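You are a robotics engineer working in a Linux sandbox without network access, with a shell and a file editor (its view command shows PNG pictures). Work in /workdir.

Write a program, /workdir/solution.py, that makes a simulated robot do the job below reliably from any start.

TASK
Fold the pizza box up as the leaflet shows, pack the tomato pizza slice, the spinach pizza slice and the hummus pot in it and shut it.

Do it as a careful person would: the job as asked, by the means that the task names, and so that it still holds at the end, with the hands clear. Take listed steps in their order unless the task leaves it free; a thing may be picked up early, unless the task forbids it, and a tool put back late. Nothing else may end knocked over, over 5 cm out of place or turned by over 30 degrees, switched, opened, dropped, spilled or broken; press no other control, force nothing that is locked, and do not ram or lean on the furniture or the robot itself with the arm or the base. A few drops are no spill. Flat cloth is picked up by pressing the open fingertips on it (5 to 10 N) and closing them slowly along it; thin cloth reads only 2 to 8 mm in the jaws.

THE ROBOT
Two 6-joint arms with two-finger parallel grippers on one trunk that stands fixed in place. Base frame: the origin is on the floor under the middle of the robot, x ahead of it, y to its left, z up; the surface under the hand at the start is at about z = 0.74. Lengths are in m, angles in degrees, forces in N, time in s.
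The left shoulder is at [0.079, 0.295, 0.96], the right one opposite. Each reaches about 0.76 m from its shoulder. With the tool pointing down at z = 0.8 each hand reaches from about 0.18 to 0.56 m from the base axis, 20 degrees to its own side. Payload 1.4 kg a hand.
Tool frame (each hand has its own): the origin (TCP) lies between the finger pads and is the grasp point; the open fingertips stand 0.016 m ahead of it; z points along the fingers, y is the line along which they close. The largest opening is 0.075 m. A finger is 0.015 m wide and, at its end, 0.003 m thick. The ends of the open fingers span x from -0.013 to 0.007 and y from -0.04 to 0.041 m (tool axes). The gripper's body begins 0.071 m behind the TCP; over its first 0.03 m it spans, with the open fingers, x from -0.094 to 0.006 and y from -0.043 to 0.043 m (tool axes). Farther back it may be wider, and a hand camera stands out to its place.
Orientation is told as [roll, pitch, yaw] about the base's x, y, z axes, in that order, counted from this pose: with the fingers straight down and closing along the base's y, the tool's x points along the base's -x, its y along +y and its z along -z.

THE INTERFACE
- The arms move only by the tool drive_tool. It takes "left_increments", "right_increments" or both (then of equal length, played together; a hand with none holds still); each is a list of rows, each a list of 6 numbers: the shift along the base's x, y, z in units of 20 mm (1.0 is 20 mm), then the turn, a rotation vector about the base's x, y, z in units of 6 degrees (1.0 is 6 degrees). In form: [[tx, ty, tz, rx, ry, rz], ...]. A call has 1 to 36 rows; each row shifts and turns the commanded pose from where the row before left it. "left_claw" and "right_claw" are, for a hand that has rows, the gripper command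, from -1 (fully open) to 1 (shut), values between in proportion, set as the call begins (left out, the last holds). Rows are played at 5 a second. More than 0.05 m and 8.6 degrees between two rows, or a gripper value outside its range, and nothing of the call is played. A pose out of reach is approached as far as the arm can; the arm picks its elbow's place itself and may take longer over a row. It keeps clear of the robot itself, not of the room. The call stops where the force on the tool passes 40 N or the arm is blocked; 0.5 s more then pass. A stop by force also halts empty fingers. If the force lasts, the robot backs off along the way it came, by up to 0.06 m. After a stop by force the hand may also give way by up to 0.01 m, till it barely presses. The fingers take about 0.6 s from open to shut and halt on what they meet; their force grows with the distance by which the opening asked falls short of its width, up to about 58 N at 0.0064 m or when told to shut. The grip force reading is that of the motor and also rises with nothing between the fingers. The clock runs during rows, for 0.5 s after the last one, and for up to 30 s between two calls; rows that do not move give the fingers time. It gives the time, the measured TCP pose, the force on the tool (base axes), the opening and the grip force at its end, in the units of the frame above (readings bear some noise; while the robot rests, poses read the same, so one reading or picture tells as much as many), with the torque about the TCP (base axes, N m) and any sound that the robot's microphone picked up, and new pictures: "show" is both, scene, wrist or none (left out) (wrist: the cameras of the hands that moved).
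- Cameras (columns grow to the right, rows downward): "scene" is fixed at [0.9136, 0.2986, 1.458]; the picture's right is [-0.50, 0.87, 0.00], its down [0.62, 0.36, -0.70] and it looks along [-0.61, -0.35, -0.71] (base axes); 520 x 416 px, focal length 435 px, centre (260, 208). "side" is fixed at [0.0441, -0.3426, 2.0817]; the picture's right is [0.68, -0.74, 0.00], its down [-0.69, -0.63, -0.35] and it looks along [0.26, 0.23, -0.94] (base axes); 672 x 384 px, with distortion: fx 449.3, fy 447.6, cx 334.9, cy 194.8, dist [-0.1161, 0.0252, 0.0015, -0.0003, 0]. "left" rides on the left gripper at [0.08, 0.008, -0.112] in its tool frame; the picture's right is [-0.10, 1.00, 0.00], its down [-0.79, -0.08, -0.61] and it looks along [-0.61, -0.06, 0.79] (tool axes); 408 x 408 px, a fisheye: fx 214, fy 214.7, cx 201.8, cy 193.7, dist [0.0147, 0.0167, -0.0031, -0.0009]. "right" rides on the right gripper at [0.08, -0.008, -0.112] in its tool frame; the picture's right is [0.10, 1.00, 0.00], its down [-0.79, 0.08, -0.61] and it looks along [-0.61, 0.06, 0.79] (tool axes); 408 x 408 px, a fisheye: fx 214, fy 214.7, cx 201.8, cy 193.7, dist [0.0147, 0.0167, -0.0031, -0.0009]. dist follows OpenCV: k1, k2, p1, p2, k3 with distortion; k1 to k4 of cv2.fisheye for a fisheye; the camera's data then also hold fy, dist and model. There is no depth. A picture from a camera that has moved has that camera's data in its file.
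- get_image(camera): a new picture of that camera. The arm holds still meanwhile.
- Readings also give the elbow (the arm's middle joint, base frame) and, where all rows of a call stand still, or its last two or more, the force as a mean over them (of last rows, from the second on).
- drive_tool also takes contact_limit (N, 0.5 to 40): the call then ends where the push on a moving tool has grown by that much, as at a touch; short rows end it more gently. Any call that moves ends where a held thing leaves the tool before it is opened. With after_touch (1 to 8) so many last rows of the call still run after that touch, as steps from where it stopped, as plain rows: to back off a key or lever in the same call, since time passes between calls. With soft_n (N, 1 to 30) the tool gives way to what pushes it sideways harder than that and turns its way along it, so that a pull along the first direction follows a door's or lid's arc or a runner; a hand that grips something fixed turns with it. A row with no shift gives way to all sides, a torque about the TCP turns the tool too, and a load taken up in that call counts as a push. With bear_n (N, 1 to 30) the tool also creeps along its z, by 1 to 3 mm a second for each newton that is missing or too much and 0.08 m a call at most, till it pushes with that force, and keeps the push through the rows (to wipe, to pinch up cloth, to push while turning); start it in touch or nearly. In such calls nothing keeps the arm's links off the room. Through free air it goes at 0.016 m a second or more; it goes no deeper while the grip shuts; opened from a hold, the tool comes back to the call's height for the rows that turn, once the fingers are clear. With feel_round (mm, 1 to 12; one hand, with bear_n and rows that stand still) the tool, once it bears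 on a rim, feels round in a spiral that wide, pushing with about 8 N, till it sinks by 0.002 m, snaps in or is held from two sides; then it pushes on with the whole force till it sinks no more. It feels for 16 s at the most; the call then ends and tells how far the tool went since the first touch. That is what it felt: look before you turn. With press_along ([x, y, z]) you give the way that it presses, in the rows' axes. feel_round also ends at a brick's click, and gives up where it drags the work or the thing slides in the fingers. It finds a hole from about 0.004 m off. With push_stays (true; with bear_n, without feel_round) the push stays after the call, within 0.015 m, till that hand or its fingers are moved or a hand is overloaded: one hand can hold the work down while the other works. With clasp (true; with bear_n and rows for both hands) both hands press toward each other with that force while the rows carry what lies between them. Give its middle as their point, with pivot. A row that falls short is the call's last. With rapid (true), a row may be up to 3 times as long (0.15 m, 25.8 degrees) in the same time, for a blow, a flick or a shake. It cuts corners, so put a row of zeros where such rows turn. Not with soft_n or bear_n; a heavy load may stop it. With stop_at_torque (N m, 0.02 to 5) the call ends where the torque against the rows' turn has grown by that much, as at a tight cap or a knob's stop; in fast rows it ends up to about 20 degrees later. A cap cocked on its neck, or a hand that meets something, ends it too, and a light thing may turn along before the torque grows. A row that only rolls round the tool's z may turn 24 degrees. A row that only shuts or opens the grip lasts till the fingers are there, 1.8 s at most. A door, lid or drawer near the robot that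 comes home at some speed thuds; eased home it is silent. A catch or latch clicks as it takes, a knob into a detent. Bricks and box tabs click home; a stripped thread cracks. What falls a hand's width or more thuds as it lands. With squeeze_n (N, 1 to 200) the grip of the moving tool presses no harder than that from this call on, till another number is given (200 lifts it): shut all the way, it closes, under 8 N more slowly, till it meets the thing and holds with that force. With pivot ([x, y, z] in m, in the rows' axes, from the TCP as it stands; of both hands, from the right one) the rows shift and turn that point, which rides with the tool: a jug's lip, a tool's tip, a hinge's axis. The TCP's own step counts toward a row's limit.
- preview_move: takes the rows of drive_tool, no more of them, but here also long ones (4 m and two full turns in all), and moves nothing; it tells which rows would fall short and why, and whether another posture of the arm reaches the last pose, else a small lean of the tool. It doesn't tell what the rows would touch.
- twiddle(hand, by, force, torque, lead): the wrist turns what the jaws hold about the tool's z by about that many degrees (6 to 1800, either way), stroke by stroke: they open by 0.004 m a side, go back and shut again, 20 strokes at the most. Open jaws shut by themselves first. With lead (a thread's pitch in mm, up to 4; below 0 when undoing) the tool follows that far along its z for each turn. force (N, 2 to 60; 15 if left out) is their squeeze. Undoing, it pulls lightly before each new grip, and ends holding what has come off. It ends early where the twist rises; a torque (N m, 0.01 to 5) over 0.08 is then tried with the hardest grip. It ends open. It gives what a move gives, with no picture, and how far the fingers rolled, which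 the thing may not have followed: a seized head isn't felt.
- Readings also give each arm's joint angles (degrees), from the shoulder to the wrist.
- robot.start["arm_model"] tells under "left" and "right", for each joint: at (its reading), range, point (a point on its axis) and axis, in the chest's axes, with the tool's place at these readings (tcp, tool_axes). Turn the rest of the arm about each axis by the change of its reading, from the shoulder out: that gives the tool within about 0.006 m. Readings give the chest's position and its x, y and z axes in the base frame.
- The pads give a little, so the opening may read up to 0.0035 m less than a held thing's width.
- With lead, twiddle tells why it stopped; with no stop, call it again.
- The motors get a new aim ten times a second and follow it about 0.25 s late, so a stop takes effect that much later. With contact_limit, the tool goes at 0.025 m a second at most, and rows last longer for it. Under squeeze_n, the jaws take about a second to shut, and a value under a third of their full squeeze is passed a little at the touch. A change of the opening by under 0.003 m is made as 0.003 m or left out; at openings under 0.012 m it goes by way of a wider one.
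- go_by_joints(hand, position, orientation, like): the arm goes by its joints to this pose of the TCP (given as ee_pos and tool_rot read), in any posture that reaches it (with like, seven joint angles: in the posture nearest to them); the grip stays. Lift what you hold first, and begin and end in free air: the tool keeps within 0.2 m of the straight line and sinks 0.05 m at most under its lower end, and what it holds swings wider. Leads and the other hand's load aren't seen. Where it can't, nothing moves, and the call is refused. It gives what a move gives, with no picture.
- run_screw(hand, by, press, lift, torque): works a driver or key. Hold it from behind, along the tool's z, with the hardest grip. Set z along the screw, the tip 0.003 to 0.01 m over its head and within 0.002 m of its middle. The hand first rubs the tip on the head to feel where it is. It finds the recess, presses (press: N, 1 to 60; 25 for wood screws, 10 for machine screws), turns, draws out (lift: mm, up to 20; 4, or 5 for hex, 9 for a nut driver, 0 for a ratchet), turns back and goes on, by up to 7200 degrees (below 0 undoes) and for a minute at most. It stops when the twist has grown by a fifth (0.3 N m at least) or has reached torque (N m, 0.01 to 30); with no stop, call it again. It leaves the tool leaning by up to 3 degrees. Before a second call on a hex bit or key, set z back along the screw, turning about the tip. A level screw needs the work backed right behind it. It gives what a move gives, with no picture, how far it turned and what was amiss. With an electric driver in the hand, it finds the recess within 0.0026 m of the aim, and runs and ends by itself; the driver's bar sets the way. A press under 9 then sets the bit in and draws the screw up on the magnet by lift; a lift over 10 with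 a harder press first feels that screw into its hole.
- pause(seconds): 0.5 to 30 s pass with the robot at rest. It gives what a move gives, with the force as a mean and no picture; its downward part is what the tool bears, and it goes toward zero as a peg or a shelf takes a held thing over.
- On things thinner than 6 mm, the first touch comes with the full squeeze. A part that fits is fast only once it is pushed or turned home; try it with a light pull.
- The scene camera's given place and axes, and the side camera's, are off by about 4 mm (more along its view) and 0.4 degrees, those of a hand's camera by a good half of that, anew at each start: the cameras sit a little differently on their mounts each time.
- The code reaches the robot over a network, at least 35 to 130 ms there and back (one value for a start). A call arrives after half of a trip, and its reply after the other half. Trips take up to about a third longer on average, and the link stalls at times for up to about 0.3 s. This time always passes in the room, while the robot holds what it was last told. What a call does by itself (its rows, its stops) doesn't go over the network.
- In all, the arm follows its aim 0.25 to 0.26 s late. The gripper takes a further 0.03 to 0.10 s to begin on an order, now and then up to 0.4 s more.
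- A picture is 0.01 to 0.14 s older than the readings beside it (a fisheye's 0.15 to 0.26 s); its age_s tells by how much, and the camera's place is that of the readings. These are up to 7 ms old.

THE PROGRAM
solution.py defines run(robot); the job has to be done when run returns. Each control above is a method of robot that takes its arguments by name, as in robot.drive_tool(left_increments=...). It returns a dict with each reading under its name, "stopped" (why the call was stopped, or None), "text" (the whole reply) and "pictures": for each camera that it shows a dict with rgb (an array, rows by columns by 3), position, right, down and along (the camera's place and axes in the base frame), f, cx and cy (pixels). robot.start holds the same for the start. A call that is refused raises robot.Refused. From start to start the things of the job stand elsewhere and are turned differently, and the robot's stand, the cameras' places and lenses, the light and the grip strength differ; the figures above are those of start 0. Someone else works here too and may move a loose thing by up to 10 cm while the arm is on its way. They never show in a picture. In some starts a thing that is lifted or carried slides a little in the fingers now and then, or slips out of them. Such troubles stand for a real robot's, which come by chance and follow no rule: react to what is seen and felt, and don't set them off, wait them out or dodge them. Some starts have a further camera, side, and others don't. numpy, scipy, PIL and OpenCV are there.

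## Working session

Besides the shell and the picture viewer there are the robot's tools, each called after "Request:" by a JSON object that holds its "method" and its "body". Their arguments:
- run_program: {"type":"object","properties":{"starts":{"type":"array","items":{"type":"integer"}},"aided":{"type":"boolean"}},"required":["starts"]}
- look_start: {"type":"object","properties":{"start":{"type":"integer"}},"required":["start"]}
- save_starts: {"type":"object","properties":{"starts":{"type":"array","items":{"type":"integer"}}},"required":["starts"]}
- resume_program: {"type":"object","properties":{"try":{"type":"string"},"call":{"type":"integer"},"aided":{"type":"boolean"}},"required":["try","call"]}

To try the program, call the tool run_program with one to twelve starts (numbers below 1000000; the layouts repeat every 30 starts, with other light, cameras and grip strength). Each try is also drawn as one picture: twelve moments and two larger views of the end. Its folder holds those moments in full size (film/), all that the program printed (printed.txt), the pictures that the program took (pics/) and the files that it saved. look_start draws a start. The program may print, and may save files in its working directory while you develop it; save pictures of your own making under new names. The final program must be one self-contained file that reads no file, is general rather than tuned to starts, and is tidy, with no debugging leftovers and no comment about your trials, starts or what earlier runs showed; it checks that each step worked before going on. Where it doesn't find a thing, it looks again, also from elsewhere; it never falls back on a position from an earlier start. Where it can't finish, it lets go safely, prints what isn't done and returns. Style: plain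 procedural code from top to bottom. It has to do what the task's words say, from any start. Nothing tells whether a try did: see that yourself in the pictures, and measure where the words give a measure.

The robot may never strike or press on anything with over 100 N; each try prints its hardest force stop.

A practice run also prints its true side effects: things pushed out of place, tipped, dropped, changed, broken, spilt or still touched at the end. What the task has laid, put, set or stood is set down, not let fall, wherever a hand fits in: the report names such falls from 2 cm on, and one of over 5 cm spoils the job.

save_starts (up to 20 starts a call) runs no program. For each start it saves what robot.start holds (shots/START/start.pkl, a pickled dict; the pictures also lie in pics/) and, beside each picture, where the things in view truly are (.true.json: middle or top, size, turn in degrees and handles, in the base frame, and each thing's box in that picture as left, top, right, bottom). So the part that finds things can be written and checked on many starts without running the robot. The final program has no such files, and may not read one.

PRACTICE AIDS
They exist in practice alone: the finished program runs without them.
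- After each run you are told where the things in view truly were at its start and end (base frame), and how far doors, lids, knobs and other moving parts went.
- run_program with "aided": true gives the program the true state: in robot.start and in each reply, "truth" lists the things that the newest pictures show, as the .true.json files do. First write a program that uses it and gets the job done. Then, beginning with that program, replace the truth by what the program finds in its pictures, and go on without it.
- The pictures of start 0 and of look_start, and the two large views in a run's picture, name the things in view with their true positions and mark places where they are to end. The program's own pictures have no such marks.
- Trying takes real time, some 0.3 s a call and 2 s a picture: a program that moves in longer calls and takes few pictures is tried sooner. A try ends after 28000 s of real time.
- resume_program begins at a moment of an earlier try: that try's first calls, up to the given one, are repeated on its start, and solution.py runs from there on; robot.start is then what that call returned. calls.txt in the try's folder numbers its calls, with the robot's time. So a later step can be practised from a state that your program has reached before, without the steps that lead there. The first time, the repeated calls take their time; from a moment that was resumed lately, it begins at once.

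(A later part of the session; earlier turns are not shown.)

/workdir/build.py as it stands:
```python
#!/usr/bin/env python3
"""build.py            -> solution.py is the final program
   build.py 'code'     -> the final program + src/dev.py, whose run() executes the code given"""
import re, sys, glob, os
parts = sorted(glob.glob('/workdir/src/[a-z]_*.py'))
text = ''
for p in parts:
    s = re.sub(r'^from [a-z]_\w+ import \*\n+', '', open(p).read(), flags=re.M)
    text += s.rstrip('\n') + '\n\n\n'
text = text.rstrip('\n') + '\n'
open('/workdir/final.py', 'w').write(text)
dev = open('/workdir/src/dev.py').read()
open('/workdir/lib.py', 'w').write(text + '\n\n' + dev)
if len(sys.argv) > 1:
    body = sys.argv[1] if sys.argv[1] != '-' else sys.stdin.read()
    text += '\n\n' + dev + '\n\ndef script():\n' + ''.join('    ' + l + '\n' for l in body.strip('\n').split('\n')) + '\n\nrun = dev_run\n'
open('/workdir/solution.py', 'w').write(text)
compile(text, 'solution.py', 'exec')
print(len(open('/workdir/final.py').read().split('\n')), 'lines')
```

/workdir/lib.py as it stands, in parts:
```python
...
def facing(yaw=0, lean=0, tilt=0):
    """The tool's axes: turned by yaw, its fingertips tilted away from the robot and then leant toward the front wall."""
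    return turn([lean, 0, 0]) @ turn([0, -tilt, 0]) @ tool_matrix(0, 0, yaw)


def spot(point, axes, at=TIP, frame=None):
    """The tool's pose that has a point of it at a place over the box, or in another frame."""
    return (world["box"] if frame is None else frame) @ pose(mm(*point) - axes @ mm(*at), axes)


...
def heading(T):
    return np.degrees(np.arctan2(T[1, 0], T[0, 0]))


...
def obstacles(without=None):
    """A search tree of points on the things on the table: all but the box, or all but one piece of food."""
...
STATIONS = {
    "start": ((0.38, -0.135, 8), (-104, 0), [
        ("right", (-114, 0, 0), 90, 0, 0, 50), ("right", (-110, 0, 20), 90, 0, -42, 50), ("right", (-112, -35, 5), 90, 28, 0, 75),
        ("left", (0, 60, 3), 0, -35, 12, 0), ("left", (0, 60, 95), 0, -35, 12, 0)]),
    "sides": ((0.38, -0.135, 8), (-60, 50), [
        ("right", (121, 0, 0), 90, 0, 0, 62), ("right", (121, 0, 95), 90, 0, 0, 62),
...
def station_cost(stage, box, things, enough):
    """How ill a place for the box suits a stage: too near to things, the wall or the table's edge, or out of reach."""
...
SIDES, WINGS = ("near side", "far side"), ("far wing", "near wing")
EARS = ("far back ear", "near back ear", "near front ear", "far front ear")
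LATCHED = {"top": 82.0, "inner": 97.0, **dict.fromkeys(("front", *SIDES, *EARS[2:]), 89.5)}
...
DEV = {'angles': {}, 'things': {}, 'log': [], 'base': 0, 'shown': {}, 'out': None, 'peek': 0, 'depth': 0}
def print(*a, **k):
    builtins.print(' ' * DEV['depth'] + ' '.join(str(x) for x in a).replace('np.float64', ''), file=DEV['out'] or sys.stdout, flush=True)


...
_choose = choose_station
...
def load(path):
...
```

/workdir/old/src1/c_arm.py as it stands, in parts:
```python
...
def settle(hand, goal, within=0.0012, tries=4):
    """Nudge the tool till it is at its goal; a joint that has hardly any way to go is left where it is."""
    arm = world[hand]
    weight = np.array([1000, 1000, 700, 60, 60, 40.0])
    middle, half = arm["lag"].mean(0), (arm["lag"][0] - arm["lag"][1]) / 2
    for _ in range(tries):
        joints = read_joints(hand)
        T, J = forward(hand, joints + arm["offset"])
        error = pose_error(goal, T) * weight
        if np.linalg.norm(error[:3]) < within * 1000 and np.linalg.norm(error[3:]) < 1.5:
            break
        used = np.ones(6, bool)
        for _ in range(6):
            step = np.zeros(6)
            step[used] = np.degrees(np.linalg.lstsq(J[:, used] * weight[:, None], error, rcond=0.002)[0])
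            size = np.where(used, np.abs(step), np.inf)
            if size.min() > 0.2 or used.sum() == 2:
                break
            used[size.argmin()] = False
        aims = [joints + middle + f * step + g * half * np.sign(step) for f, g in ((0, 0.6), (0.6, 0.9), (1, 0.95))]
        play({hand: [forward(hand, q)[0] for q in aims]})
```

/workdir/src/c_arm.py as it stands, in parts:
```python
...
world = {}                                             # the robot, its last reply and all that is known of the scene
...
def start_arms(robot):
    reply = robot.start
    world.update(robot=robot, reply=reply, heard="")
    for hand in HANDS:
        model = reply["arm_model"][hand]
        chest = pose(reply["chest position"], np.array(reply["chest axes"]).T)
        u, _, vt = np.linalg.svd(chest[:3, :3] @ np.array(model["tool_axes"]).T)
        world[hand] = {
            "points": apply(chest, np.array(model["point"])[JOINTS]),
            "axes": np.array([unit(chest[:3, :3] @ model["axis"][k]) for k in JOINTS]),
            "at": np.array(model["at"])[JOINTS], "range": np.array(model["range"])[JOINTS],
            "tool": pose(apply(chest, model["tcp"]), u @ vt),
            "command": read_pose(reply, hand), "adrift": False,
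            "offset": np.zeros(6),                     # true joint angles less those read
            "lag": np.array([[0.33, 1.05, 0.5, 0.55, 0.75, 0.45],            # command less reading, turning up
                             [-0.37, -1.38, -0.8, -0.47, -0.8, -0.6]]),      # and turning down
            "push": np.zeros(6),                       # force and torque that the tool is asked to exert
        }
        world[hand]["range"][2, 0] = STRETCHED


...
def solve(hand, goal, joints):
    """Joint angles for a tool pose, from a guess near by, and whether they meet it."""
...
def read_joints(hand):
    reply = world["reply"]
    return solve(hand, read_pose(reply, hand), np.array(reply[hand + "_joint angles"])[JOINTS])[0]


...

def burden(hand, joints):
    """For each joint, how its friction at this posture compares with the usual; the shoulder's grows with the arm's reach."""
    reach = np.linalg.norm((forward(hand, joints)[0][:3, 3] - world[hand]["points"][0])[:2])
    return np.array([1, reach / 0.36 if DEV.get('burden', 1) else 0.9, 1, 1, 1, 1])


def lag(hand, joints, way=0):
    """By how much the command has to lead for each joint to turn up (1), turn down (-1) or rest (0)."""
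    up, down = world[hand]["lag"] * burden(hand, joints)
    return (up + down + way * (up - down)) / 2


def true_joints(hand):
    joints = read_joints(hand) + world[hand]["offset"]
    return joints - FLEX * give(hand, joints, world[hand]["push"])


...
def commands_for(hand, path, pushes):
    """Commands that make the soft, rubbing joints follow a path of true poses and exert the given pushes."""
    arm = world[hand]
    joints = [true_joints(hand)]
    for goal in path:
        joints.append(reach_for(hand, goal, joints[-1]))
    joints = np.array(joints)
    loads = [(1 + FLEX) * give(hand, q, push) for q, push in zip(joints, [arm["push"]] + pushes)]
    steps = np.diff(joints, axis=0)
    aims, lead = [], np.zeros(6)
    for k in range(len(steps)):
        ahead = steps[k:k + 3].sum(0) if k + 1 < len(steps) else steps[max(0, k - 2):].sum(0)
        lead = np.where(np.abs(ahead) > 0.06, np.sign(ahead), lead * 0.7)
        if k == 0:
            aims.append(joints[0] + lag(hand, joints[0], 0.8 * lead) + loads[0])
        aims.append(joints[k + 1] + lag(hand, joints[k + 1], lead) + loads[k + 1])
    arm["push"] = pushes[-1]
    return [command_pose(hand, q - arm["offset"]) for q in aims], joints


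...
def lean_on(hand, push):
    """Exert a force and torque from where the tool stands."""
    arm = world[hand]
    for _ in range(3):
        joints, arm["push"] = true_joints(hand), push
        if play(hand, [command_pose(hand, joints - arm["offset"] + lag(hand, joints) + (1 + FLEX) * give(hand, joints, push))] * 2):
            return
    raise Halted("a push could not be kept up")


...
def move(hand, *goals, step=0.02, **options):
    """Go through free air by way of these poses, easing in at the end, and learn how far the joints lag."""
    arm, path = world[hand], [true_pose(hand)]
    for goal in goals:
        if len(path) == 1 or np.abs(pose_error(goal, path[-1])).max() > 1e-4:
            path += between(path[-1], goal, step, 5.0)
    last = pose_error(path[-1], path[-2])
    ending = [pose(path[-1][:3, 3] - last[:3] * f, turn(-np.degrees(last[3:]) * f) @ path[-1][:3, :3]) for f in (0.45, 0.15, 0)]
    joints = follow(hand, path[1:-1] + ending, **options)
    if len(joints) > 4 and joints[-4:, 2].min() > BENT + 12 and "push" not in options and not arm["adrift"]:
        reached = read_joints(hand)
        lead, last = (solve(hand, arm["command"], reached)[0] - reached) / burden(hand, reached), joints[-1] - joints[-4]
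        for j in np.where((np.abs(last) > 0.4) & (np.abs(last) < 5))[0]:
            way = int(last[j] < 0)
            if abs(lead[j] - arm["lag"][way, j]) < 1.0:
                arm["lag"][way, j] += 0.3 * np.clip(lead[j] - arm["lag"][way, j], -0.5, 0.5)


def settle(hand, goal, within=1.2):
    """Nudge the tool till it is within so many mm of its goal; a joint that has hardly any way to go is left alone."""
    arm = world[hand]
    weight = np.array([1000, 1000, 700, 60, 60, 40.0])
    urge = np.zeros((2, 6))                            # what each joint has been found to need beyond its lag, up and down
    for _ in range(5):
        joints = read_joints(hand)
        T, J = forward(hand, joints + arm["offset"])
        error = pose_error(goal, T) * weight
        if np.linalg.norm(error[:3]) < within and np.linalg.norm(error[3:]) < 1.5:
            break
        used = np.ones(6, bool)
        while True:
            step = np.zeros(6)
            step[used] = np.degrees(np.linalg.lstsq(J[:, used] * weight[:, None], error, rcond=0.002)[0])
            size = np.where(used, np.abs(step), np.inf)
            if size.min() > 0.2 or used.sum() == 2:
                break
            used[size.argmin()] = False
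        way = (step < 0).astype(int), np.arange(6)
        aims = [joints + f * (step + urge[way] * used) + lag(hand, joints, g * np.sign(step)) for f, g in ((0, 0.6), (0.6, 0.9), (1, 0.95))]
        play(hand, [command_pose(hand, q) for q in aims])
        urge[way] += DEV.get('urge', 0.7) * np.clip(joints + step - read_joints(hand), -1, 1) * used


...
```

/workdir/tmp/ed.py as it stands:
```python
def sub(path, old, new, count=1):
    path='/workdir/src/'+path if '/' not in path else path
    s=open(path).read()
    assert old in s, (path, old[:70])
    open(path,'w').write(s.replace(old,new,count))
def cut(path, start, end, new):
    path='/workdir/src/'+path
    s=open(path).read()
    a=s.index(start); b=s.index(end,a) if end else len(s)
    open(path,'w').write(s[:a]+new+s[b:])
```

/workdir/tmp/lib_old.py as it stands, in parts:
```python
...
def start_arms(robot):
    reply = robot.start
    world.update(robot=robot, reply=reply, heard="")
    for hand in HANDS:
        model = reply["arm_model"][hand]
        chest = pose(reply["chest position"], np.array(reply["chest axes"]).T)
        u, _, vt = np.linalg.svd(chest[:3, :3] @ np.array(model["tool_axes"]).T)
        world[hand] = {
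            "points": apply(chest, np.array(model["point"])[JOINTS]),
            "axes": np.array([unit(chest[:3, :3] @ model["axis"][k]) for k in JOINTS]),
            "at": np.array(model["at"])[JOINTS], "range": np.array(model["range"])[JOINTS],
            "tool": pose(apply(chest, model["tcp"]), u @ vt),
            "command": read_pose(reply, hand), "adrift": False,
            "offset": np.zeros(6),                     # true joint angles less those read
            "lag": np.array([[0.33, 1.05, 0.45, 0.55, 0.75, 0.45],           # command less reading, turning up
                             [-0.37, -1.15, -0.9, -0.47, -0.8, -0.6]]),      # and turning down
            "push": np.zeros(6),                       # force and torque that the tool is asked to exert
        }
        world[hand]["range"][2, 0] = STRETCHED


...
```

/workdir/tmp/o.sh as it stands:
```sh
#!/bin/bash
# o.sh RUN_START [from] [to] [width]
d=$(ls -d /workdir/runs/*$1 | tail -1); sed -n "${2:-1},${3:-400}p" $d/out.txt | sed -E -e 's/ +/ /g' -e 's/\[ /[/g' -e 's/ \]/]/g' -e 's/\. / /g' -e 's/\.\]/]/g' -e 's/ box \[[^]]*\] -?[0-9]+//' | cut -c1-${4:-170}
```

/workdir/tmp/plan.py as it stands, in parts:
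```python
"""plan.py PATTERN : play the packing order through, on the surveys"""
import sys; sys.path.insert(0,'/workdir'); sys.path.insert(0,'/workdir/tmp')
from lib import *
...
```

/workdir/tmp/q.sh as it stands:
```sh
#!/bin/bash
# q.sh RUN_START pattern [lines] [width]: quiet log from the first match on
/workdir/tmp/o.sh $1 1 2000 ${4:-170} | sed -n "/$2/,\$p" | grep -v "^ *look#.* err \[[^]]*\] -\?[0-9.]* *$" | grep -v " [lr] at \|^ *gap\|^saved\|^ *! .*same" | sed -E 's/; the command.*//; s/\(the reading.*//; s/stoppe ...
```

```bash
cd /workdir && tmp/o.sh 110_start26 1 60 200
```

```text
end cmd [70.24 38.9 72.35] q [68.64 39.29 72.3] lag [-0.11 1.61 -0.38 0.05 -0.04 -0.19] gap [-2.57 -2.01 -11.88] F [1.1, 0.9, 0.9]
hold cmd [70.24 38.9 72.35] q [68.62 39.35 72.24] lag [-0.1 1.62 -0.45 0.11 -0.04 -0.18] gap [-2.57 -1.91 -11.68] F [1.3, 0.4, 2.2]
hold cmd [70.24 38.9 72.35] q [68.78 39.09 72.44] lag [-0.09 1.46 -0.19 -0.09 -0.01 -0.17] gap [-2.47 -1.91 -11.48] F [0.8, 0.6, 1.1]
J3 0.6 cmd [70.24 39.5 72.35] q [68.63 40.65 71.8] lag [-0.13 1.62 -1.14 0.55 -0.02 -0.22] gap [-1.24 -1.75 -8.66] F [-10.0, -3.9, 1.8]
J3 0.6 cmd [70.24 40.1 72.35] q [68.66 40.61 71.93] lag [-0.14 1.58 -0.51 0.42 -0.08 -0.22] gap [-3.43 -2.5 -10.9] F [-10.6, -4.6, 0.4]
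J3 0.6 cmd [70.24 40.7 72.35] q [68.92 41.49 71.97] lag [-0.06 1.32 -0.78 0.38 -0.03 -0.26] gap [-1.55 -1.16 -7.62] F [2.6, 1.3, 1.6]
J3 0.6 cmd [70.24 41.3 72.35] q [68.83 42.15 71.92] lag [-0.05 1.41 -0.85 0.43 -0.04 -0.16] gap [-1.79 -1.12 -8.01] F [-5.6, -0.7, 1.2]
J3 0.6 cmd [70.24 41.9 72.35] q [68.78 42.85 71.82] lag [-0.08 1.46 -0.94 0.53 -0.03 -0.19] gap [-1.85 -1.4 -7.97] F [-0.4, 0.4, 1.7]
J3 0.6 cmd [70.24 42.5 72.35] q [69.03 43.52 71.97] lag [-0.09 1.21 -1.02 0.38 -0.03 -0.24] gap [-0.13 -0.88 -5.7] F [-9.4, -4.5, 1.0]
J3 -0.6 cmd [70.24 41.9 72.35] q [69.04 42.81 72.04] lag [-0.16 1.2 -0.91 0.31 -0.06 -0.29] gap [-0.15 -1.4 -6.17] F [-12.0, -5.0, 0.1]
J3 -0.6 cmd [70.24 41.3 72.35] q [68.99 42.77 71.92] lag [-0.08 1.25 -1.46 0.43 -0.05 -0.2] gap [1.41 -0.02 -4.41] F [-10.5, -4.2, 0.2]
J3 -0.6 cmd [70.24 40.7 72.35] q [69 41.4 72.06] lag [-0.06 1.24 -0.7 0.29 0 -0.16] gap [-1.35 -1.16 -7.32] F [-11.3, -4.5, 0.8]
J3 -0.6 cmd [70.24 40.1 72.35] q [69.16 40.23 72.09] lag [-0.08 1.08 -0.13 0.26 0.04 -0.17] gap [-3.13 -2.2 -8.3] F [-4.2, -1.4, 1.1]
J3 -0.6 cmd [70.24 39.5 72.35] q [69.39 39.67 72.32] lag [-0.05 0.85 -0.17 0.03 -0 -0.24] gap [-1.44 -1.15 -6.36] F [-7.9, -2.9, 0.5]
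J3 -0.6 cmd [70.24 38.9 72.35] q [69.42 39.56 72.31] lag [-0.13 0.82 -0.66 0.04 -0.04 -0.22] gap [0.83 -0.81 -4.18] F [-5.1, -1.9, 0.0]
J2 -0.7 cmd [69.54 38.91 72.35] q [69.27 39.24 72.25] lag [-0.06 0.27 -0.33 0.1 -0.04 -0.24] gap [0.58 -0.23 -0.94] F [-10.3, -3.4, -0.2]
J2 -0.7 cmd [68.84 38.9 72.35] q [69.24 37.92 72.75] lag [-0.14 -0.4 0.99 -0.4 -0.06 -0.22] gap [-1.05 -1.57 -0.87] F [0.6, 0.5, -0.2]
J2 -0.7 cmd [68.14 38.9 72.35] q [69.32 37.66 73.01] lag [-0.07 -1.18 1.24 -0.66 -0.03 -0.25] gap [0.86 -0.34 4.62] F [0.5, 1.5, -1.6]
J2 -0.7 cmd [67.44 38.9 72.35] q [69.28 37.7 73.02] lag [-0.14 -1.84 1.2 -0.67 -0.03 -0.22] gap [2.8 -0.14 10.33] F [-2.5, -1.6, -2.1]
J2 -0.7 cmd [66.74 38.9 72.35] q [68.51 38.55 72.49] lag [-0.07 -1.77 0.35 -0.14 0.01 -0.16] gap [3.78 0.74 13.47] F [13.8, 5.8, -1.0]
J2 -0.7 cmd [66.04 38.91 72.35] q [68.34 38.73 72.39] lag [-0.08 -2.3 0.17 -0.04 -0.03 -0.16] gap [5.29 1.39 18.73] F [5.7, 1.7, -3.5]
J2 0.7 cmd [66.74 38.9 72.35] q [68.04 38.91 72.37] lag [-0.06 -1.3 -0.01 -0.02 0.03 -0.24] gap [3.68 0.74 11.07] F [1.7, -0.6, -2.2]
J2 0.7 cmd [67.44 38.9 72.35] q [67.94 39.65 72] lag [-0.14 -0.5 -0.75 0.35 -0.08 -0.22] gap [3.4 0.26 7.33] F [-3.9, -2.2, -0.9]
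J2 0.7 cmd [68.14 38.91 72.35] q [68.06 39.47 72.03] lag [0.02 0.08 -0.56 0.32 0.01 -0.17] gap [0.96 0.46 1.72] F [-0.1, 0.2, 0.2]
J2 0.7 cmd [68.84 38.9 72.35] q [68.1 38.99 72.15] lag [-0.1 0.75 -0.09 0.2 -0.01 -0.18] gap [-1.95 -1.77 -5.87] F [-11.6, -5.4, 0.7]
J2 0.7 cmd [69.54 38.9 72.35] q [68.06 39.13 71.95] lag [-0.14 1.48 -0.23 0.4 -0.05 -0.22] gap [-4.02 -2.83 -11.44] F [-6.8, -2.1, 1.0]
J2 0.7 cmd [70.24 38.9 72.35] q [68.97 39.23 72.03] lag [-0.07 1.28 -0.32 0.32 -0.04 -0.25] gap [-3.07 -1.81 -9.28] F [-8.5, -3.7, 1.0]
end: call 28 t 33.4 real 11 s cpu 1 s
```

```bash
cd /workdir && python3 - <<'EOF'
import sys; sys.path.insert(0,'/workdir/tmp')
from ed import *
s=open('src/c_arm.py').read()
a=s.index('def burden('); b=s.index('def true_joints(hand):')
s=s[:a]+'''def lag(hand, way=0):
    """By how much the command has to lead for each joint to turn up (1), turn down (-1) or rest (0)."""
    up, down = world[hand]["lag"]
    return (up + down + way * (up - down)) / 2


'''+s[b:]
s=s.replace('lag(hand, joints[0], ','lag(hand, ').replace('lag(hand, joints[k + 1], ','lag(hand, ').replace('lag(hand, joints) +','lag(hand) +').replace('lag(hand, joints, g','lag(hand, g')
s=s.replace('(solve(hand, arm["command"], reached)[0] - reached) / burden(hand, reached)','solve(hand, arm["command"], reached)[0] - reached')
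s=s.replace('[-0.37, -1.38, -0.8,','[-0.37, -1.25, -0.85,').replace('[[0.33, 1.05, 0.5, 0.55, 0.75, 0.45],            #','[[0.33, 1.05, 0.45, 0.55, 0.75, 0.45],           #')
s=s.replace('''    urge = np.zeros((2, 6))                            # what each joint has been found to need beyond its lag, up and down
''','').replace('''        way = (step < 0).astype(int), np.arange(6)
''','').replace('f * (step + urge[way] * used)','f * step').replace('''        urge[way] += DEV.get('urge', 0.7) * np.clip(joints + step - read_joints(hand), -1, 1) * used
''','')
open('src/c_arm.py','w').write(s)
EOF
./build.py >/dev/null; cat tmp/plan.py | head -50; ls runs/104_start20 runs/104_start23; grep -h "^station\|  station" runs/104_start*/out.txt | head -5
```

```text
"""plan.py PATTERN : play the packing order through, on the surveys"""
import sys; sys.path.insert(0,'/workdir'); sys.path.insert(0,'/workdir/tmp')
from lib import *
import lib, glob, io
def quiet(f,*a):
    DEV['out']=o=io.StringIO()
    try: return f(*a), o.getvalue()
    finally: DEV['out']=None
for pat in sys.argv[1:]:
  for p in sorted(glob.glob('/workdir/runs/'+pat+'/01_survey.pkl')):
    world.update(pickle.load(open(p,'rb'))['world']); t=time.time()
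    world['angles'].update(LATCHED, back=40, flap=50, **{w:90 for w in WINGS}, **{e:84 for e in EARS[:2]})
    world['box']=pose([.38,-.05,TABLE],turn([0,0,6]))
    world['box']=quiet(choose_station,'lid')[0]
    world['box']=quiet(choose_station,'pack')[0]
    out=[f"{p.split('/')[-2]} box {(world['box'][:2,3]*1000).round()}"]
    for _ in range(6):
        if not world['food']: break
        name=min([n for n in PLACES if n in world['food']], key=lambda name: world["attempts"].count(name) // 2 + hindrance(name)); world['attempts'].append(name)
        out.append(f"| {name[0]}{(world['food'][name][:2,3]*1000).round()}")
        for k in range(8):
            things=obstacles(name); g=choose_grip(name,world['food'][name],things)
            if g[0]>0:
                out.append(f"ok{g[0]:.0f}/{g[2]}"); del world['food'][name]; break
            way=way_in(name,things)
            if way is None: out.append('NOWAY'); break
            f=0.94 if name==POT else .66
            way=way/f
            (hand,_,_),txt=quiet(choose_touch,name,way,things)
            out.append(f"{hand[0]}{(way[:2]*f*1000).round()}r{txt.split()[2]}")
            world['food'][name]=pose(way*f)@world['food'][name]
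    print(' '.join(out).replace('. ',' ').replace('.]',']').replace('[ ','['), 'LEFT '*len(world['food']), f"{time.time()-t:.0f}s")
runs/104_start20:
01_survey.pkl
02_raise_near_side.pkl
03_raise_far_side.pkl
04_fold_ears.pkl
05_fold_front.pkl
06_fold_front.pkl
07_fold_front.pkl
08_fold_front.pkl
calls.txt
drive.pkl
film
film.png
food.pkl
log.pkl
out.txt
pics
printed.txt
solution.py

runs/104_start23:
01_survey.pkl
02_raise_near_side.pkl
03_raise_far_side.pkl
04_fold_ears.pkl
05_fold_front.pkl
06_raise_lid_parts.pkl
07_raise_lid_parts.pkl
08_raise_lid_parts.pkl
calls.txt
drive.pkl
film
film.png
food.pkl
log.pkl
out.txt
pics
printed.txt
solution.py
```

```bash
cd /workdir && cat > tmp/stn.py <<'EOF'
"""stn.py : stations chosen on all layouts, with the elbow at each pose"""
import sys; sys.path.insert(0,'/workdir'); sys.path.insert(0,'/workdir/tmp')
from lib import *
import lib, glob, io
def elbow(hand, T):
    arm = world[hand]; way = T[:3, 3] - arm["points"][0]
    q, met = solve(hand, T, np.array([np.degrees(np.arctan2(way[1], way[0])) * np.sign(arm["axes"][0][2]), 45.0, 90, 45, 90, 0]))
    return round(q[2]) if met else -1
paths = {}
for run in ('087','100','104'):
    for p in glob.glob(f'/workdir/runs/{run}_start*/01_survey.pkl'): paths[int(p.split('start')[1].split('/')[0])] = p
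stages = sys.argv[1].split(',')
sel = [int(a) for a in sys.argv[2:]] or sorted(paths)
for k in sel:
    world.update(pickle.load(open(paths[k],'rb'))['world'])
    out = f"{k} e{world['near edge']:.2f} w{world['wall']:.2f}"
    for stage in STATIONS:
        if stage == 'shut': break
        if stage == 'sides': world['angles']['near side'] = 90
        if stage == 'ears': world['angles']['far side'] = 90
        if stage == 'front': world['angles'].update({e: 84 for e in EARS})
        if stage == 'near wing': world['angles'].update(LATCHED)
        if stage == 'pack': world['angles'].update(back=40, flap=50, **{w:90 for w in WINGS})
        B = lib._choose(stage); moved = B is not world['box']; world['box'] = B
        if stage in stages:
            out += f" |{stage[:2]}{'*' * moved} {B[0,3]*1000:.0f} {B[1,3]*1000:.0f} {heading(B):.0f} c{station_cost(stage, B, obstacles(), np.inf):.0f}: " + ' '.join(str(elbow(p[0], spot(p[1], facing(*p[2:5])))) for p in STATIONS[stage][2] if elbow(p[0], spot(p[1], facing(*p[2:5]))) < 999)
    print(out)
EOF
python3 tmp/stn.py sides,ears,front,lid
```

```text
0 e0.18 w-0.53 |si* 380 -135 4 c0: 62 53 64 55 81 125 104 |ea 380 -135 4 c0: 63 55 78 141 100 67 100 |fr 380 -135 4 c0: 116 78 125 73 69 72 57 109 |li 370 -50 6 c0: 81 73 102 143 138 96 124 72 65 102
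1 e0.24 w-0.58 |si* 380 -160 8 c0: 68 59 76 68 79 131 102 |ea* 370 -123 12 c0: 66 58 76 138 106 70 119 |fr* 370 -148 8 c0: 123 76 128 71 67 70 57 111 |li 380 -62 6 c0: 78 70 98 142 135 97 126 64 56 97
2 e0.28 w-0.68 |si 400 -135 17 c0: 53 40 70 62 59 126 108 |ea* 360 -173 12 c0: 82 75 84 139 119 85 118 |fr* 380 -148 8 c0: 120 73 126 68 64 68 53 107 |li 380 -50 6 c0: 77 69 98 141 136 94 123 68 61 100
3 e0.19 w-0.58 |si 380 -148 -5 c0: 66 57 61 50 89 123 94 |ea* 380 -148 12 c0: 69 61 74 135 110 73 114 |fr 380 -148 12 c0: 126 74 129 68 64 68 54 105 |li 380 -62 6 c0: 78 70 98 141 135 97 125 64 56 97
4 e0.27 w-0.48 |si* 380 -135 8 c0: 62 53 68 59 78 127 107 |ea 380 -135 8 c0: 64 56 75 138 104 69 108 |fr 380 -135 8 c0: 122 78 128 73 69 72 58 107 |li 380 -50 6 c2: 77 69 99 141 136 94 123 68 61 100
5 e0.19 w-0.52 |si* 380 -135 8 c0: 63 53 68 59 78 127 107 |ea 380 -135 8 c0: 64 56 75 138 104 69 108 |fr 380 -135 8 c0: 122 78 128 73 69 72 58 107 |li 380 -50 6 c0: 77 69 99 141 136 94 123 68 61 100
6 e0.32 w-0.62 |si* 400 -160 8 c0: 59 48 69 60 70 127 97 |ea 400 -160 8 c0: 62 53 69 133 106 66 100 |fr* 400 -160 16 c0: 125 63 125 57 52 57 39 97 |li 400 -50 10 c0: 62 52 84 133 126 93 122 62 54 96
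7 e0.28 w-0.68 |si* 380 -135 8 c0: 63 53 68 59 78 127 107 |ea* 360 -160 12 c0: 79 72 83 140 116 83 119 |fr* 380 -148 8 c0: 121 74 126 68 64 68 53 108 |li 380 -50 6 c0: 77 69 99 141 136 94 123 68 61 100
8 e0.28 w-0.64 |si 400 -135 20 c0: 54 42 73 65 56 127 109 |ea 400 -135 20 c0: 60 51 58 124 112 65 124 |fr* 380 -135 8 c0: 122 78 128 73 69 72 59 107 |li 380 -50 6 c0: 77 69 99 141 136 94 123 68 61 100
9 e0.28 w-0.67 |si* 380 -148 8 c0: 66 56 72 64 78 129 105 |ea* 360 -160 12 c0: 79 72 83 140 116 83 119 |fr* 380 -160 8 c0: 119 69 124 64 59 63 46 108 |li 380 -50 6 c0: 77 69 99 141 136 94 123 68 61 100
10 e0.33 w-0.49 |si* 410 -148 8 c0: 49 34 61 51 64 123 97 |ea 410 -148 8 c0: 53 42 63 131 102 58 98 |fr 410 -148 8 c0: 113 65 119 59 54 58 37 98 |li 390 -50 14 c0: 60 50 81 132 121 97 125 68 60 101
11 e0.23 w-0.58 |si 390 -148 9 c0: 61 51 70 61 73 127 103 |ea 390 -148 9 c0: 64 55 72 135 107 68 107 |fr 390 -148 9 c0: 120 71 125 66 61 65 49 104 |li 380 -50 6 c0: 77 69 99 141 136 94 123 68 61 100
12 e0.22 w-0.53 |si* 380 -135 8 c0: 63 53 68 59 78 127 107 |ea 380 -135 8 c3: 64 56 76 138 104 69 108 |fr 380 -135 8 c0: 122 78 128 73 69 72 59 107 |li 380 -50 6 c0: 77 69 99 141 136 94 123 68 61 100
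13 e0.33 w-0.63 |si* 410 -185 8 c0: 59 48 73 64 66 128 89 |ea 410 -185 8 c0: 63 55 66 130 110 68 94 |fr* 390 -135 4 c0: 113 75 122 70 66 69 53 106 |li 390 -50 14 c0: 60 50 81 132 121 97 125 68 61 101
14 e0.22 w-0.58 |si* 380 -135 8 c0: 62 53 68 59 78 127 107 |ea 380 -135 8 c2: 64 56 75 138 104 69 108 |fr 380 -135 8 c0: 122 78 128 73 69 72 58 107 |li 380 -50 6 c0: 77 69 99 141 136 94 123 68 61 100
15 e0.18 w-0.53 |si 390 -135 15 c0: 58 47 71 62 67 127 109 |ea 390 -135 15 c0: 62 54 67 131 109 67 117 |fr 390 -135 15 c0: 129 75 130 70 67 70 57 100 |li 380 -50 6 c0: 77 69 99 141 136 94 123 68 61 100
16 e0.23 w-0.58 |si* 380 -185 8 c0: 73 64 83 75 79 134 96 |ea* 410 -198 4 c0: 64 56 69 132 109 69 84 |fr* 370 -185 8 c0: 119 61 121 55 50 55 32 111 |li 390 -75 6 c0: 75 66 94 139 131 98 127 55 45 92
17 e0.23 w-0.58 |si 405 -165 9 c0: 57 45 70 61 66 127 95 |ea 405 -165 9 c0: 61 52 66 131 108 66 100 |fr* 380 -135 8 c0: 122 78 128 73 69 72 58 107 |li 380 -50 6 c0: 77 69 99 141 136 94 123 68 61 100
18 e0.28 w-0.57 |si* 380 -135 8 c0: 63 53 68 59 78 127 107 |ea 380 -135 8 c0: 64 56 75 138 104 69 108 |fr 380 -135 8 c0: 122 78 128 73 69 72 58 107 |li 380 -50 6 c0: 77 69 99 141 136 94 123 68 61 100
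19 e0.33 w-0.63 |si* 410 -223 8 c0: 65 56 82 74 65 132 78 |ea 410 -223 8 c0: 70 63 67 127 117 74 90 |fr* 400 -160 16 c32: 125 63 125 57 52 57 39 97 |li* 370 -112 14 c0: 75 67 85 137 116 112 139 51 41 91
20 e0.28 w-0.53 |si 400 -135 7 c0: 52 39 60 49 70 122 102 |ea* 380 -135 8 c0: 64 56 75 138 104 69 108 |fr 380 -135 8 c0: 122 78 128 73 69 72 58 107 |li 380 -50 6 c0: 77 69 99 141 136 94 123 68 61 100
21 e0.18 w-0.58 |si* 380 -135 4 c0: 63 53 64 55 81 125 104 |ea* 380 -160 4 c0: 69 62 80 141 106 73 98 |fr 380 -160 4 c0: 113 69 121 63 59 62 44 110 |li 380 -50 6 c0: 77 69 99 141 136 94 123 68 61 100
22 e0.23 w-0.47 |si* 380 -123 8 c0: 59 49 64 54 77 125 109 |ea 380 -123 8 c0: 61 52 74 138 101 65 109 |fr 380 -123 8 c0: 123 82 130 77 74 76 63 106 |li* 380 -38 6 c0: 76 68 99 141 138 91 120 72 65 102
23 e0.27 w-0.62 |si* 380 -185 8 c0: 73 64 83 75 79 134 96 |ea 380 -185 8 c0: 76 69 79 137 115 79 104 |fr* 340 -198 4 c1: 119 64 122 57 53 57 37 122 |li 380 -62 6 c0: 78 70 98 142 135 97 126 64 56 97
24 e0.33 w-0.64 |si* 410 -173 4 c0: 55 44 65 56 69 125 88 |ea 410 -173 4 c0: 59 49 68 133 104 63 87 |fr* 380 -160 -12 c0: 83 65 104 61 55 57 29 119 |li 410 -75 10 c0: 59 48 79 131 120 97 124 47 35 88
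25 e0.28 w-0.63 |si 400 -160 -1 c0: 58 47 61 50 78 123 90 |ea* 360 -173 12 c0: 82 75 84 139 119 85 118 |fr* 390 -173 8 c0: 115 61 119 54 49 54 29 105 |li 380 -50 6 c0: 77 69 99 141 136 94 123 68 61 100
26 e0.23 w-0.59 |si* 380 -160 8 c0: 68 59 76 68 79 131 102 |ea* 380 -123 8 c0: 61 52 74 138 101 65 109 |fr 380 -123 8 c0: 123 82 130 77 74 76 64 106 |li 380 -62 6 c0: 78 70 98 142 135 97 126 64 56 97
27 e0.23 w-0.57 |si* 380 -173 8 c0: 70 62 79 71 79 133 99 |ea 380 -173 8 c0: 73 66 78 138 112 77 105 |fr* 350 -198 4 c0: 116 61 120 55 50 54 31 119 |li 380 -62 6 c0: 78 70 98 142 135 97 126 64 56 97
28 e0.23 w-0.57 |si 387 -115 4 c0: 54 41 54 42 77 120 107 |ea 387 -115 4 c0: 54 43 73 139 94 59 100 |fr 387 -115 4 c0: 116 82 126 78 74 76 63 106 |li* 380 -50 6 c0: 77 69 98 141 136 94 123 68 61 100
29 e0.27 w-0.59 |si* 380 -135 8 c0: 63 53 68 59 78 127 107 |ea 380 -135 8 c0: 64 56 75 138 104 69 108 |fr* 390 -148 8 c0: 118 71 124 66 61 65 48 105 |li 380 -50 6 c0: 77 69 99 141 136 94 123 68 61 100
```

```bash
cd /workdir && for k in 23 26; do echo == $k; tmp/q.sh 104_start$k "> raise_lid_parts" 42 150; done; cat tmp/refit.py | head -30
```

```text
== 23
> raise_lid_parts 
 station near wing 0.380 -0.062 6 cost 0, here 607
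 > carry_box 
 > first_lift near wing -220 5
 pinched -0.3, inner finger at [-1.1 -0.3 4.1]
 rolled [(-0.3), (-0.6), (-0.9), (-1.2), (-2.8), (-3.1), (-3.1)]
 > first_lift far wing -220 5
 look#39 right 0.70err [4 8] 0.9 {nw: 17} 
 pinched 1.9, inner finger at [-2.2 1.2 3.4]
 STOPPED (right hand): the arm was blocked (hand on something outside); the comman
 rolled [(1.9), (1.6), (-2.8), (-2.8), (-40.6)]
 > first_lift far wing -220
 look#40 right 0.64err [4 7] 1.5 {fw: 8} 
 pinched 6.8, inner finger at [-9.5 0.6 2.1]
 STOPPED (right hand): the arm was blocked (hand on something outside); the comman
 rolled [(6.2), (5.9), (-0.3), (-3.1), (-13.9), (-15.2), (-15.2)]
 > first_lift flap 0 5
 look#41 right 0.61err [6 8] 1.5 {fw: 23} 
 pinched -2.8, inner finger at [4.8 -11.4 -0.8]
 rolled [(-3.1), (-3.1), (-3.1), (-3.1), (-3.1), (-3.1), (-3.1)]
 station lid 0.380 -0.062 6 cost 0, here 3
 > carry_box 
 look#42 right 0.78err [6 7] 1.4 {flap: 15} 
 look#43 right,scene,side 0.86err [1 5] 0.6 OFF {fbe: 87/83}
 > press_down left 0 -58 26
 > sweep far wing -187 165
 look#46 right 0.65err [1 6] 0.6 {fw: 10} OFF {fw: 166/10}
 felt ((155.42891195806067), (5.223876703407096))
 look#47 right 0.66err [1 5] 0.6 OFF {fw: 179/10}
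 felt ((-169.606685052592), (19.66844244897159))
 swept to -161 lever 23 extra 4.5
 > sweep near wing -187 165
 look#50 right 0.67err [0 9] 1.2 {nw: 47} OFF {nw: 59/47}
 felt ((50.57296501693546), (28.323434094107437))
 look#51 right 0.73err [1 10] 0.4 {nw: 54} 
 felt ((56.52362005273076), (28.323434094107437))
 swept to 169 lever 27 extra -1.3
 look#52 right 0.81err [1 11] 0.1 {nw: 92} 
 > sweep flap 0 100
 swept to 139 lever 25 extra -0.8
 look#54 right 0.79err [2 13] 0.4 {flap: 75} 
> raise_lid_parts 
== 26
> raise_lid_parts 
 station near wing 0.380 -0.062 6 cost 0, here 0
 > carry_box 
 > first_lift near wing -220 5
 pinched 2.2, inner finger at [-2.4 1.9 1.7]
 rolled [(1.9), (1.7), (1.2), (-2.6), (-3.1), (-3.1), (-3.4)]
 > first_lift far wing -220 5
 look#39 right 0.78err [-1 -8] -0.5 {nw: 18} 
 pinched 1.2, inner finger at [1.2 -0 1.5]
 STOPPED (right hand): the arm was blocked (hand on something outside); the comman
 rolled [(0.9), (0.7), (0.4), (-3.1), (-3.1), (-8.1), (-40.6)]
 > first_lift flap 0 5
 look#40 right 0.74err [-2 -9] 0.0 {fw: 15} 
 pinched 1.5, inner finger at [0.9 -2.8 0.1]
 rolled [(1.0), (0.7), (0.5), (0.2), (-2.6), (-2.6), (-2.8)]
 > press_down left 0 -58 26
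 look#41 left 0.73err [-4 -12] 0.0 {flap: 15} OFF {nbe: 88/83}
 > sweep far wing -187 165
 look#42 right 0.84err [-2 -11] 0.2 OFF {nbe: 88/83}
 look#43 right 0.57err [-3 -9] 0.3 {fw: 8} OFF {nbe: 88/83, fw: 160/8}
 felt ((169.08702791206198), (16.76070030978809))
 swept to 169 lever 17 extra -2.0
 look#44 right 0.75err [-2 -6] 0.4 OFF {nbe: 87/83}
 > sweep near wing -187 165
 look#46 right 0.86err [-0 -7] -0.1 {nw: 80} 
 felt ((78.39998824670738), (30.03596943730569))
 look#47 right 0.82err [1 -7] 0.2 {nw: 122} 
 felt ((120.03369266438709), (29.780098142094488))
 swept to 167 lever 29 extra -1.2
 look#48 right 0.85err [1 -4] 0.2 {nw: 89} 
 > sweep flap 0 100
 swept to 109 lever 27 extra -0.5
 look#50 right 0.89err [-1 -6] -0.3 {flap: 54} 
> raise_lid_parts 
 station lid 0.380 -0.062 6 cost 0, here 11
 > first_lift far wing -220 5
 pinched -40.3, inner finger at [25 1.7 -1]
 rolled []
 station lid 0.380 -0.062 6 cost 0, here 9
 > first_lift far wing -220
 pinched -40.6, inner finger at [22.5 2.1 0]
 rolled []
"""refit.py RUN k ... : redo logged looks with the present code"""
import sys; sys.path.insert(0,'/workdir'); sys.path.insert(0,'/workdir/tmp')
from lib import *
import lib, show
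def redo(l, edit=None):
    p=l['prior']; world.update(box=p['box'],angles=dict(p['angles']),doubts=dict(p['doubts']),play=dict(p['play']),cameras=p['cameras'])
    if edit: edit()
    n=len(l['views']); views=[fat(v) for v in l['given'][:n]]
    t=time.time(); box,angles,share=lib.fit_state(views,world['box'],l['kw'].get('shift',.002))
    E=inverse(l['true_box'])@box
    off={abbr(k):f"{angles[k]:.0f}/{v:.0f}" for k,v in l['true_angles'].items() if abs(angles[k]-v)>3 and k not in('top','inner')}
    print(f"{share:.2f} err {(E[:2,3]*1000).round(0)} {heading(E):.1f} {off} {time.time()-t:.1f}s")
    return views,box,angles
if __name__=='__main__':
    ims=[]
    for a in sys.argv[1:]:
        if '_' in a: L=pickle.load(open(f'/workdir/runs/{a}/log.pkl','rb')); continue
        views,box,angles=redo(L[int(a)]); ims+=[show.draw(v,box,angles) for v in views]
    show.sheet(ims)
```

```bash
cd /workdir && cat tmp/dr.py; python3 tmp/dr.py 104_start26 42 9 | cut -c1-220; python3 tmp/dr.py 104_start26 45 7 | cut -c1-220
```

```text
import pickle,sys,numpy as np
np.set_printoptions(suppress=True,precision=1,linewidth=200)
L=pickle.load(open(f'/workdir/runs/{sys.argv[1]}/log.pkl','rb'))
c0=L[int(sys.argv[2])]['call']; print('joints',L[int(sys.argv[2])]['views'][0].get('joints'), L[int(sys.argv[2])]['true_box'][:2,3]*1000, L[int(sys.argv[2])]['box'][:2,3]*1000)
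for r in pickle.load(open(f'/workdir/runs/{sys.argv[1]}/drive.pkl','rb')):
    if c0<r['call']<=c0+int(sys.argv[3]):
        print(r['call'],r['hand'][0],'went',(r['went'][:3]*1000).round(1),np.degrees(r['went'][3:]).round(1),'gap',(r['gap']-r['went'][:3]*1000).round(0),'lead',r['lead'],'F',np.array(r['force']),len(r['rows']),r['line'][-1],(r['stopped'] or '')[25:45])
joints [  9.6  45.8  74.6  64.8  77.3 -86.3] [377. -51.] [375.6 -62.3]
443 r went [  1.2   0.9 -64.2] [-0.2  0.5 -1.1] gap [ 4.  1. -8.] lead [  0.2   7.3   4.2 -12.4  -0.1   2. ] F [-3.4 -0.2  4.1] 11 move:828 
444 r went [0.2 0.9 0.2] [ 0.  -0.   0.1] gap [ 8.  2. -0.] lead [ 0.2 -0.3  0.5 -2.5 -0.1  0.2] F [-3.9 -1.7  3.7] 3 settle:858 
445 r went [ 0.4 -2.6  0.4] [ 0.   0.  -0.2] gap [ 8.  1. -1.] lead [-0.4 -0.3  0.4 -2.4 -0.1  0.2] F [-3.8  0.1  3.3] 3 settle:858 
446 r went [-0.4  1.   0.1] [-0.  -0.   0.1] gap [ 8.  2. -1.] lead [ 0.1 -0.3  0.6 -2.6 -0.1  0.2] F [-2.8 -0.8  2.5] 3 settle:858 
447 r went [ 0.1  0.9 -0.1] [ 0.  -0.   0.1] gap [ 8.  2. -1.] lead [ 0.2 -0.4  0.7 -2.7 -0.1  0.2] F [ 1.9 -0.1  2.8] 3 settle:858 
448 r went [-4.2 -0.2 -0.9] [ 0.2 -0.8 -0. ] gap [-30.  -3.  -1.] lead [ 0.2 -1.8  4.7  2.2 -0.3  1.6] F [6.6 0.5 3.2] 10 go:1420 
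449 r went [-23.2  -3.8   4.1] [-0.8  3.6 -0.7] gap [-15.  -3.   8.] lead [ 0.2 -3.6  4.5  5.   0.4  2.2] F [ 8.1  0.4 -0.4] 5 go:1420 
450 r went [-24.5  -4.3   4.5] [-0.6  3.9  0.1] gap [ 5.  4. 16.] lead [ 0.3 -4.9  4.1  2.  -0.4  0.1] F [ 7.6 -0.1 -2.3] 5 go:1420 
joints [ 14.8   0.9 140.5  35.3  78.1 -81.1] [377. -51.] [375.3 -56.6]
458 r went [ -5.8  -0.7 -64.9] [-0.5  1.2 -1.1] gap [ 7. -0. -0.] lead [  0.7  13.3   6.7 -21.5   1.5   2.4] F [-3.9 -1.3 13.8] 11 move:828 
459 r went [-0.1  0.5  0.4] [ 0.1 -0.7  0.1] gap [14.  1.  7.] lead [ 0.  -2.2  1.  -3.2  1.1  0.1] F [ 2.6 -0.7  3.6] 3 settle:858 
460 r went [ 0.4 -0.3  0.1] [ 0.  -0.1 -0. ] gap [20.  1.  9.] lead [-0.4 -1.8 -0.4 -2.6  1.   0.1] F [-3.1 -0.8  3.2] 3 settle:858 
461 r went [-0.4  1.2  0.1] [-0.1  0.1 -0.4] gap [19.  1.  9.] lead [ 0.2 -1.8 -0.4 -2.5  1.2  1. ] F [-0.1 -2.5  2.3] 3 settle:858 
462 r went [ 0.4 -1.2  0.1] [ 0.  -0.  -0.3] gap [20.  1.  9.] lead [-0.6 -1.7 -0.4 -2.4  0.9 -1. ] F [-2.1 -0.3  3.2] 3 settle:858 
463 r went [25.9  6.   3.5] [ 0.6 -3.   0.7] gap [35.  5. 11.] lead [-0.5  0.5 -4.2 -7.1  1.  -2. ] F [-3.6  0.6  3.6] 10 go:1420 
464 r went [ 2.8 -0.5  6. ] [-0.1 -0.2 -0.1] gap [50.  6. 26.] lead [-0.8 -3.8 -3.2 -3.5  1.6 -1.9] F [-4.5  2.3 -5.1] 5 go:1420 
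```

```bash
cd /workdir && grep -A8 "draw_in hummus" runs/104_start28/out.txt | sed -E 's/ +/ /g' | cut -c1-190 | head -34; grep -h -A7 "draw_in hummus" runs/10[04]_start*/out.txt runs/087*/out.txt | grep "touch rating\|dragged" | sed -E 's/ +/ /g; s/array//' | cut -c1-170 | head -40
```

```text
 > draw_in hummus pot
 touch rating 7.7 ('left', array([0., 0., 0.])) z [0.74, -0.2, -0.64] x [-0.62, -0.56, -0.54]
 rise 0.2
 touch 4.7 after 1
 dragged [-79.8 0. 0. ] tip [630. 131.6 747.3] true [0.693, 0.115, 0.763]
 food#23 hummus 0.32 MISSED err [69. 20.]
 food#24 hummus 1.31 err [-2. 11.]
 grip -93.0 [691.2 126. ] 90 23
 > draw_in hummus pot
 touch rating 9.5 ('left', array([0., 0., 0.])) z [0.74, -0.2, -0.64] x [-0.62, 0.17, -0.77]
 food#25 hummus 0.24 MISSED err [-1. 19.]
 food#26 hummus 1.35 err [-2. 10.]
 grip -93.0 [691.5 125.2] 90 23
 > draw_in hummus pot
 touch rating 9.5 ('left', array([0., 0., 0.])) z [0.74, -0.2, -0.64] x [-0.62, 0.17, -0.77]
 food#27 hummus 0.25 MISSED err [-6. 19.]
 food#28 hummus 1.33 err [-2. 10.]
 grip -93.0 [691. 125.] 90 23
 > draw_in hummus pot
 touch rating 9.5 ('left', array([0., 0., 0.])) z [0.74, -0.2, -0.64] x [-0.62, 0.17, -0.77]
 food#29 hummus 0.21 MISSED err [-4. 16.]
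 food#30 hummus 1.30 err [-6. 14.]
 grip -93.0 [687.5 128.8] 90 23
 > draw_in hummus pot
 touch rating 9.5 ('left', array([0., 0., 0.])) z [0.74, -0.2, -0.64] x [-0.62, 0.17, -0.77]
 food#31 hummus 0.25 MISSED err [-4. 20.]
 food#32 hummus 1.32 err [-2. 10.]
 grip -93.0 [691.2 125.2] 90 23
 > draw_in hummus pot
 touch rating 9.5 ('left', array([0., 0., 0.])) z [0.74, -0.2, -0.64] x [-0.62, 0.17, -0.77]
 food#33 hummus 0.23 MISSED err [-5. 17.]
 food#34 hummus 1.34 err [-2. 10.]
 grip -93.0 [690.8 124.8] 90 23
 > draw_in hummus pot
 dragged tip [583.4 52. 775.9] true [0.575, 0.058, 0.75] l at [213.2 78.7 39.8] F [-1.3 0.7 -3. ] w 0.0/36 
 dragged tip [568.2 58.2 775.1] true [0.558, 0.065, 0.75] l at [198.8 86.5 39. ] F [-1.3 0.7 -3. ] w 0.0/36 
 dragged tip [619.3 114.8 761.3] true [0.636, 0.116, 0.75] l at [241. 149.7 26. ] F [-1.5 0.2 -3. ] w 0.0/44 
 touch rating 9.9 ('left', ([0., 0., 0.])) z [0.66, -0.11, -0.74] x [-0.73, 0.12, -0.67]
 dragged [-53.2 0. 0. ] tip [635.2 208.1 761.9] true [0.632, 0.195, 0.75]
 touch rating 7.7 ('left', ([0., 0., 0.])) z [0.74, -0.2, -0.64] x [-0.62, -0.56, -0.54]
 dragged [-79.8 0. 0. ] tip [630. 131.6 747.3] true [0.693, 0.115, 0.763]
 touch rating 9.5 ('left', ([0., 0., 0.])) z [0.74, -0.2, -0.64] x [-0.62, 0.17, -0.77]
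 touch rating 9.5 ('left', ([0., 0., 0.])) z [0.74, -0.2, -0.64] x [-0.62, 0.17, -0.77]
 touch rating 9.5 ('left', ([0., 0., 0.])) z [0.74, -0.2, -0.64] x [-0.62, 0.17, -0.77]
 touch rating 9.5 ('left', ([0., 0., 0.])) z [0.74, -0.2, -0.64] x [-0.62, 0.17, -0.77]
 touch rating 9.5 ('left', ([0., 0., 0.])) z [0.74, -0.2, -0.64] x [-0.62, 0.17, -0.77]
 touch rating 9.5 ('left', ([0., 0., 0.])) z [0.74, -0.21, -0.64] x [-0.62, 0.17, -0.77]
 touch rating 9.5 ('left', ([0., 0., 0.])) z [0.74, -0.2, -0.64] x [-0.62, 0.17, -0.77]
 touch rating 9.5 ('left', ([0., 0., 0.])) z [0.74, -0.21, -0.64] x [-0.62, 0.17, -0.77]
 touch rating 9.5 ('left', ([0., 0., 0.])) z [0.74, -0.2, -0.64] x [-0.62, 0.17, -0.77]
 touch rating 9.5 ('left', ([0., 0., 0.])) z [0.74, -0.2, -0.64] x [-0.62, 0.17, -0.77]
 touch rating 9.5 ('left', ([0., 0., 0.])) z [0.74, -0.2, -0.64] x [-0.62, 0.17, -0.77]
 touch rating 9.5 ('left', ([0., 0., 0.])) z [0.74, -0.21, -0.64] x [-0.62, 0.17, -0.77]
 touch rating 9.5 ('left', ([0., 0., 0.])) z [0.74, -0.2, -0.64] x [-0.62, 0.17, -0.77]
 touch rating 9.5 ('left', ([0., 0., 0.])) z [0.74, -0.2, -0.64] x [-0.62, 0.17, -0.77]
 touch rating 9.5 ('left', ([0., 0., 0.])) z [0.74, -0.2, -0.64] x [-0.62, 0.17, -0.77]
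 touch rating 9.5 ('left', ([0., 0., 0.])) z [0.74, -0.2, -0.64] x [-0.62, 0.17, -0.77]
 touch rating 9.5 ('left', ([0., 0., 0.])) z [0.74, -0.2, -0.64] x [-0.62, 0.17, -0.77]
 touch rating 9.5 ('left', ([0., 0., 0.])) z [0.74, -0.2, -0.64] x [-0.62, 0.17, -0.77]
 touch rating 9.5 ('left', ([0., 0., 0.])) z [0.74, -0.2, -0.64] x [-0.62, 0.17, -0.77]
 touch rating 9.5 ('left', ([0., 0., 0.])) z [0.74, -0.2, -0.64] x [-0.62, 0.17, -0.77]
 touch rating 9.5 ('left', ([0., 0., 0.])) z [0.74, -0.2, -0.64] x [-0.62, 0.17, -0.77]
 touch rating 9.5 ('left', ([0., 0., 0.])) z [0.74, -0.2, -0.64] x [-0.62, 0.17, -0.77]
 touch rating 9.5 ('left', ([0., 0., 0.])) z [0.74, -0.2, -0.64] x [-0.62, 0.17, -0.77]
 touch rating 9.5 ('left', ([0., 0., 0.])) z [0.74, -0.2, -0.64] x [-0.62, 0.17, -0.77]
 touch rating 9.5 ('left', ([0., 0., 0.])) z [0.74, -0.2, -0.64] x [-0.62, 0.17, -0.77]
 touch rating 9.5 ('left', ([0., 0., 0.])) z [0.74, -0.2, -0.64] x [-0.62, 0.17, -0.77]
 touch rating 9.5 ('left', ([0., 0., 0.])) z [0.74, -0.2, -0.64] x [-0.62, 0.17, -0.77]
 touch rating 9.5 ('left', ([0., 0., 0.])) z [0.74, -0.2, -0.64] x [-0.62, 0.17, -0.77]
 touch rating 9.5 ('left', ([0., 0., 0.])) z [0.74, -0.2, -0.64] x [-0.62, 0.17, -0.77]
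 touch rating 9.5 ('left', ([0., 0., 0.])) z [0.74, -0.2, -0.64] x [-0.62, 0.17, -0.77]
 touch rating 9.5 ('left', ([0., 0., 0.])) z [0.74, -0.2, -0.64] x [-0.62, 0.17, -0.77]
 touch rating 9.5 ('left', ([0., 0., 0.])) z [0.74, -0.2, -0.64] x [-0.62, 0.17, -0.77]
 touch rating 9.5 ('left', ([0., 0., 0.])) z [0.74, -0.2, -0.64] x [-0.62, 0.17, -0.77]
```

```bash
cd /workdir && python3 tmp/plan.py '087_start*' '100_start*' '104_start2*' 2>&1 | cut -c5-190
```

```text
eback (most recent call last):
le "/workdir/tmp/plan.py", line 19, in <module>
name=min([n for n in PLACES if n in world['food']], key=lambda name: world["attempts"].count(name) // 2 + hindrance(name)); world['attempts'].append(name)
le "/workdir/tmp/plan.py", line 19, in <lambda>
name=min([n for n in PLACES if n in world['food']], key=lambda name: world["attempts"].count(name) // 2 + hindrance(name)); world['attempts'].append(name)
                                                                     ~~~~~^^^^^^^^^^^^
rror: 'attempts'
```

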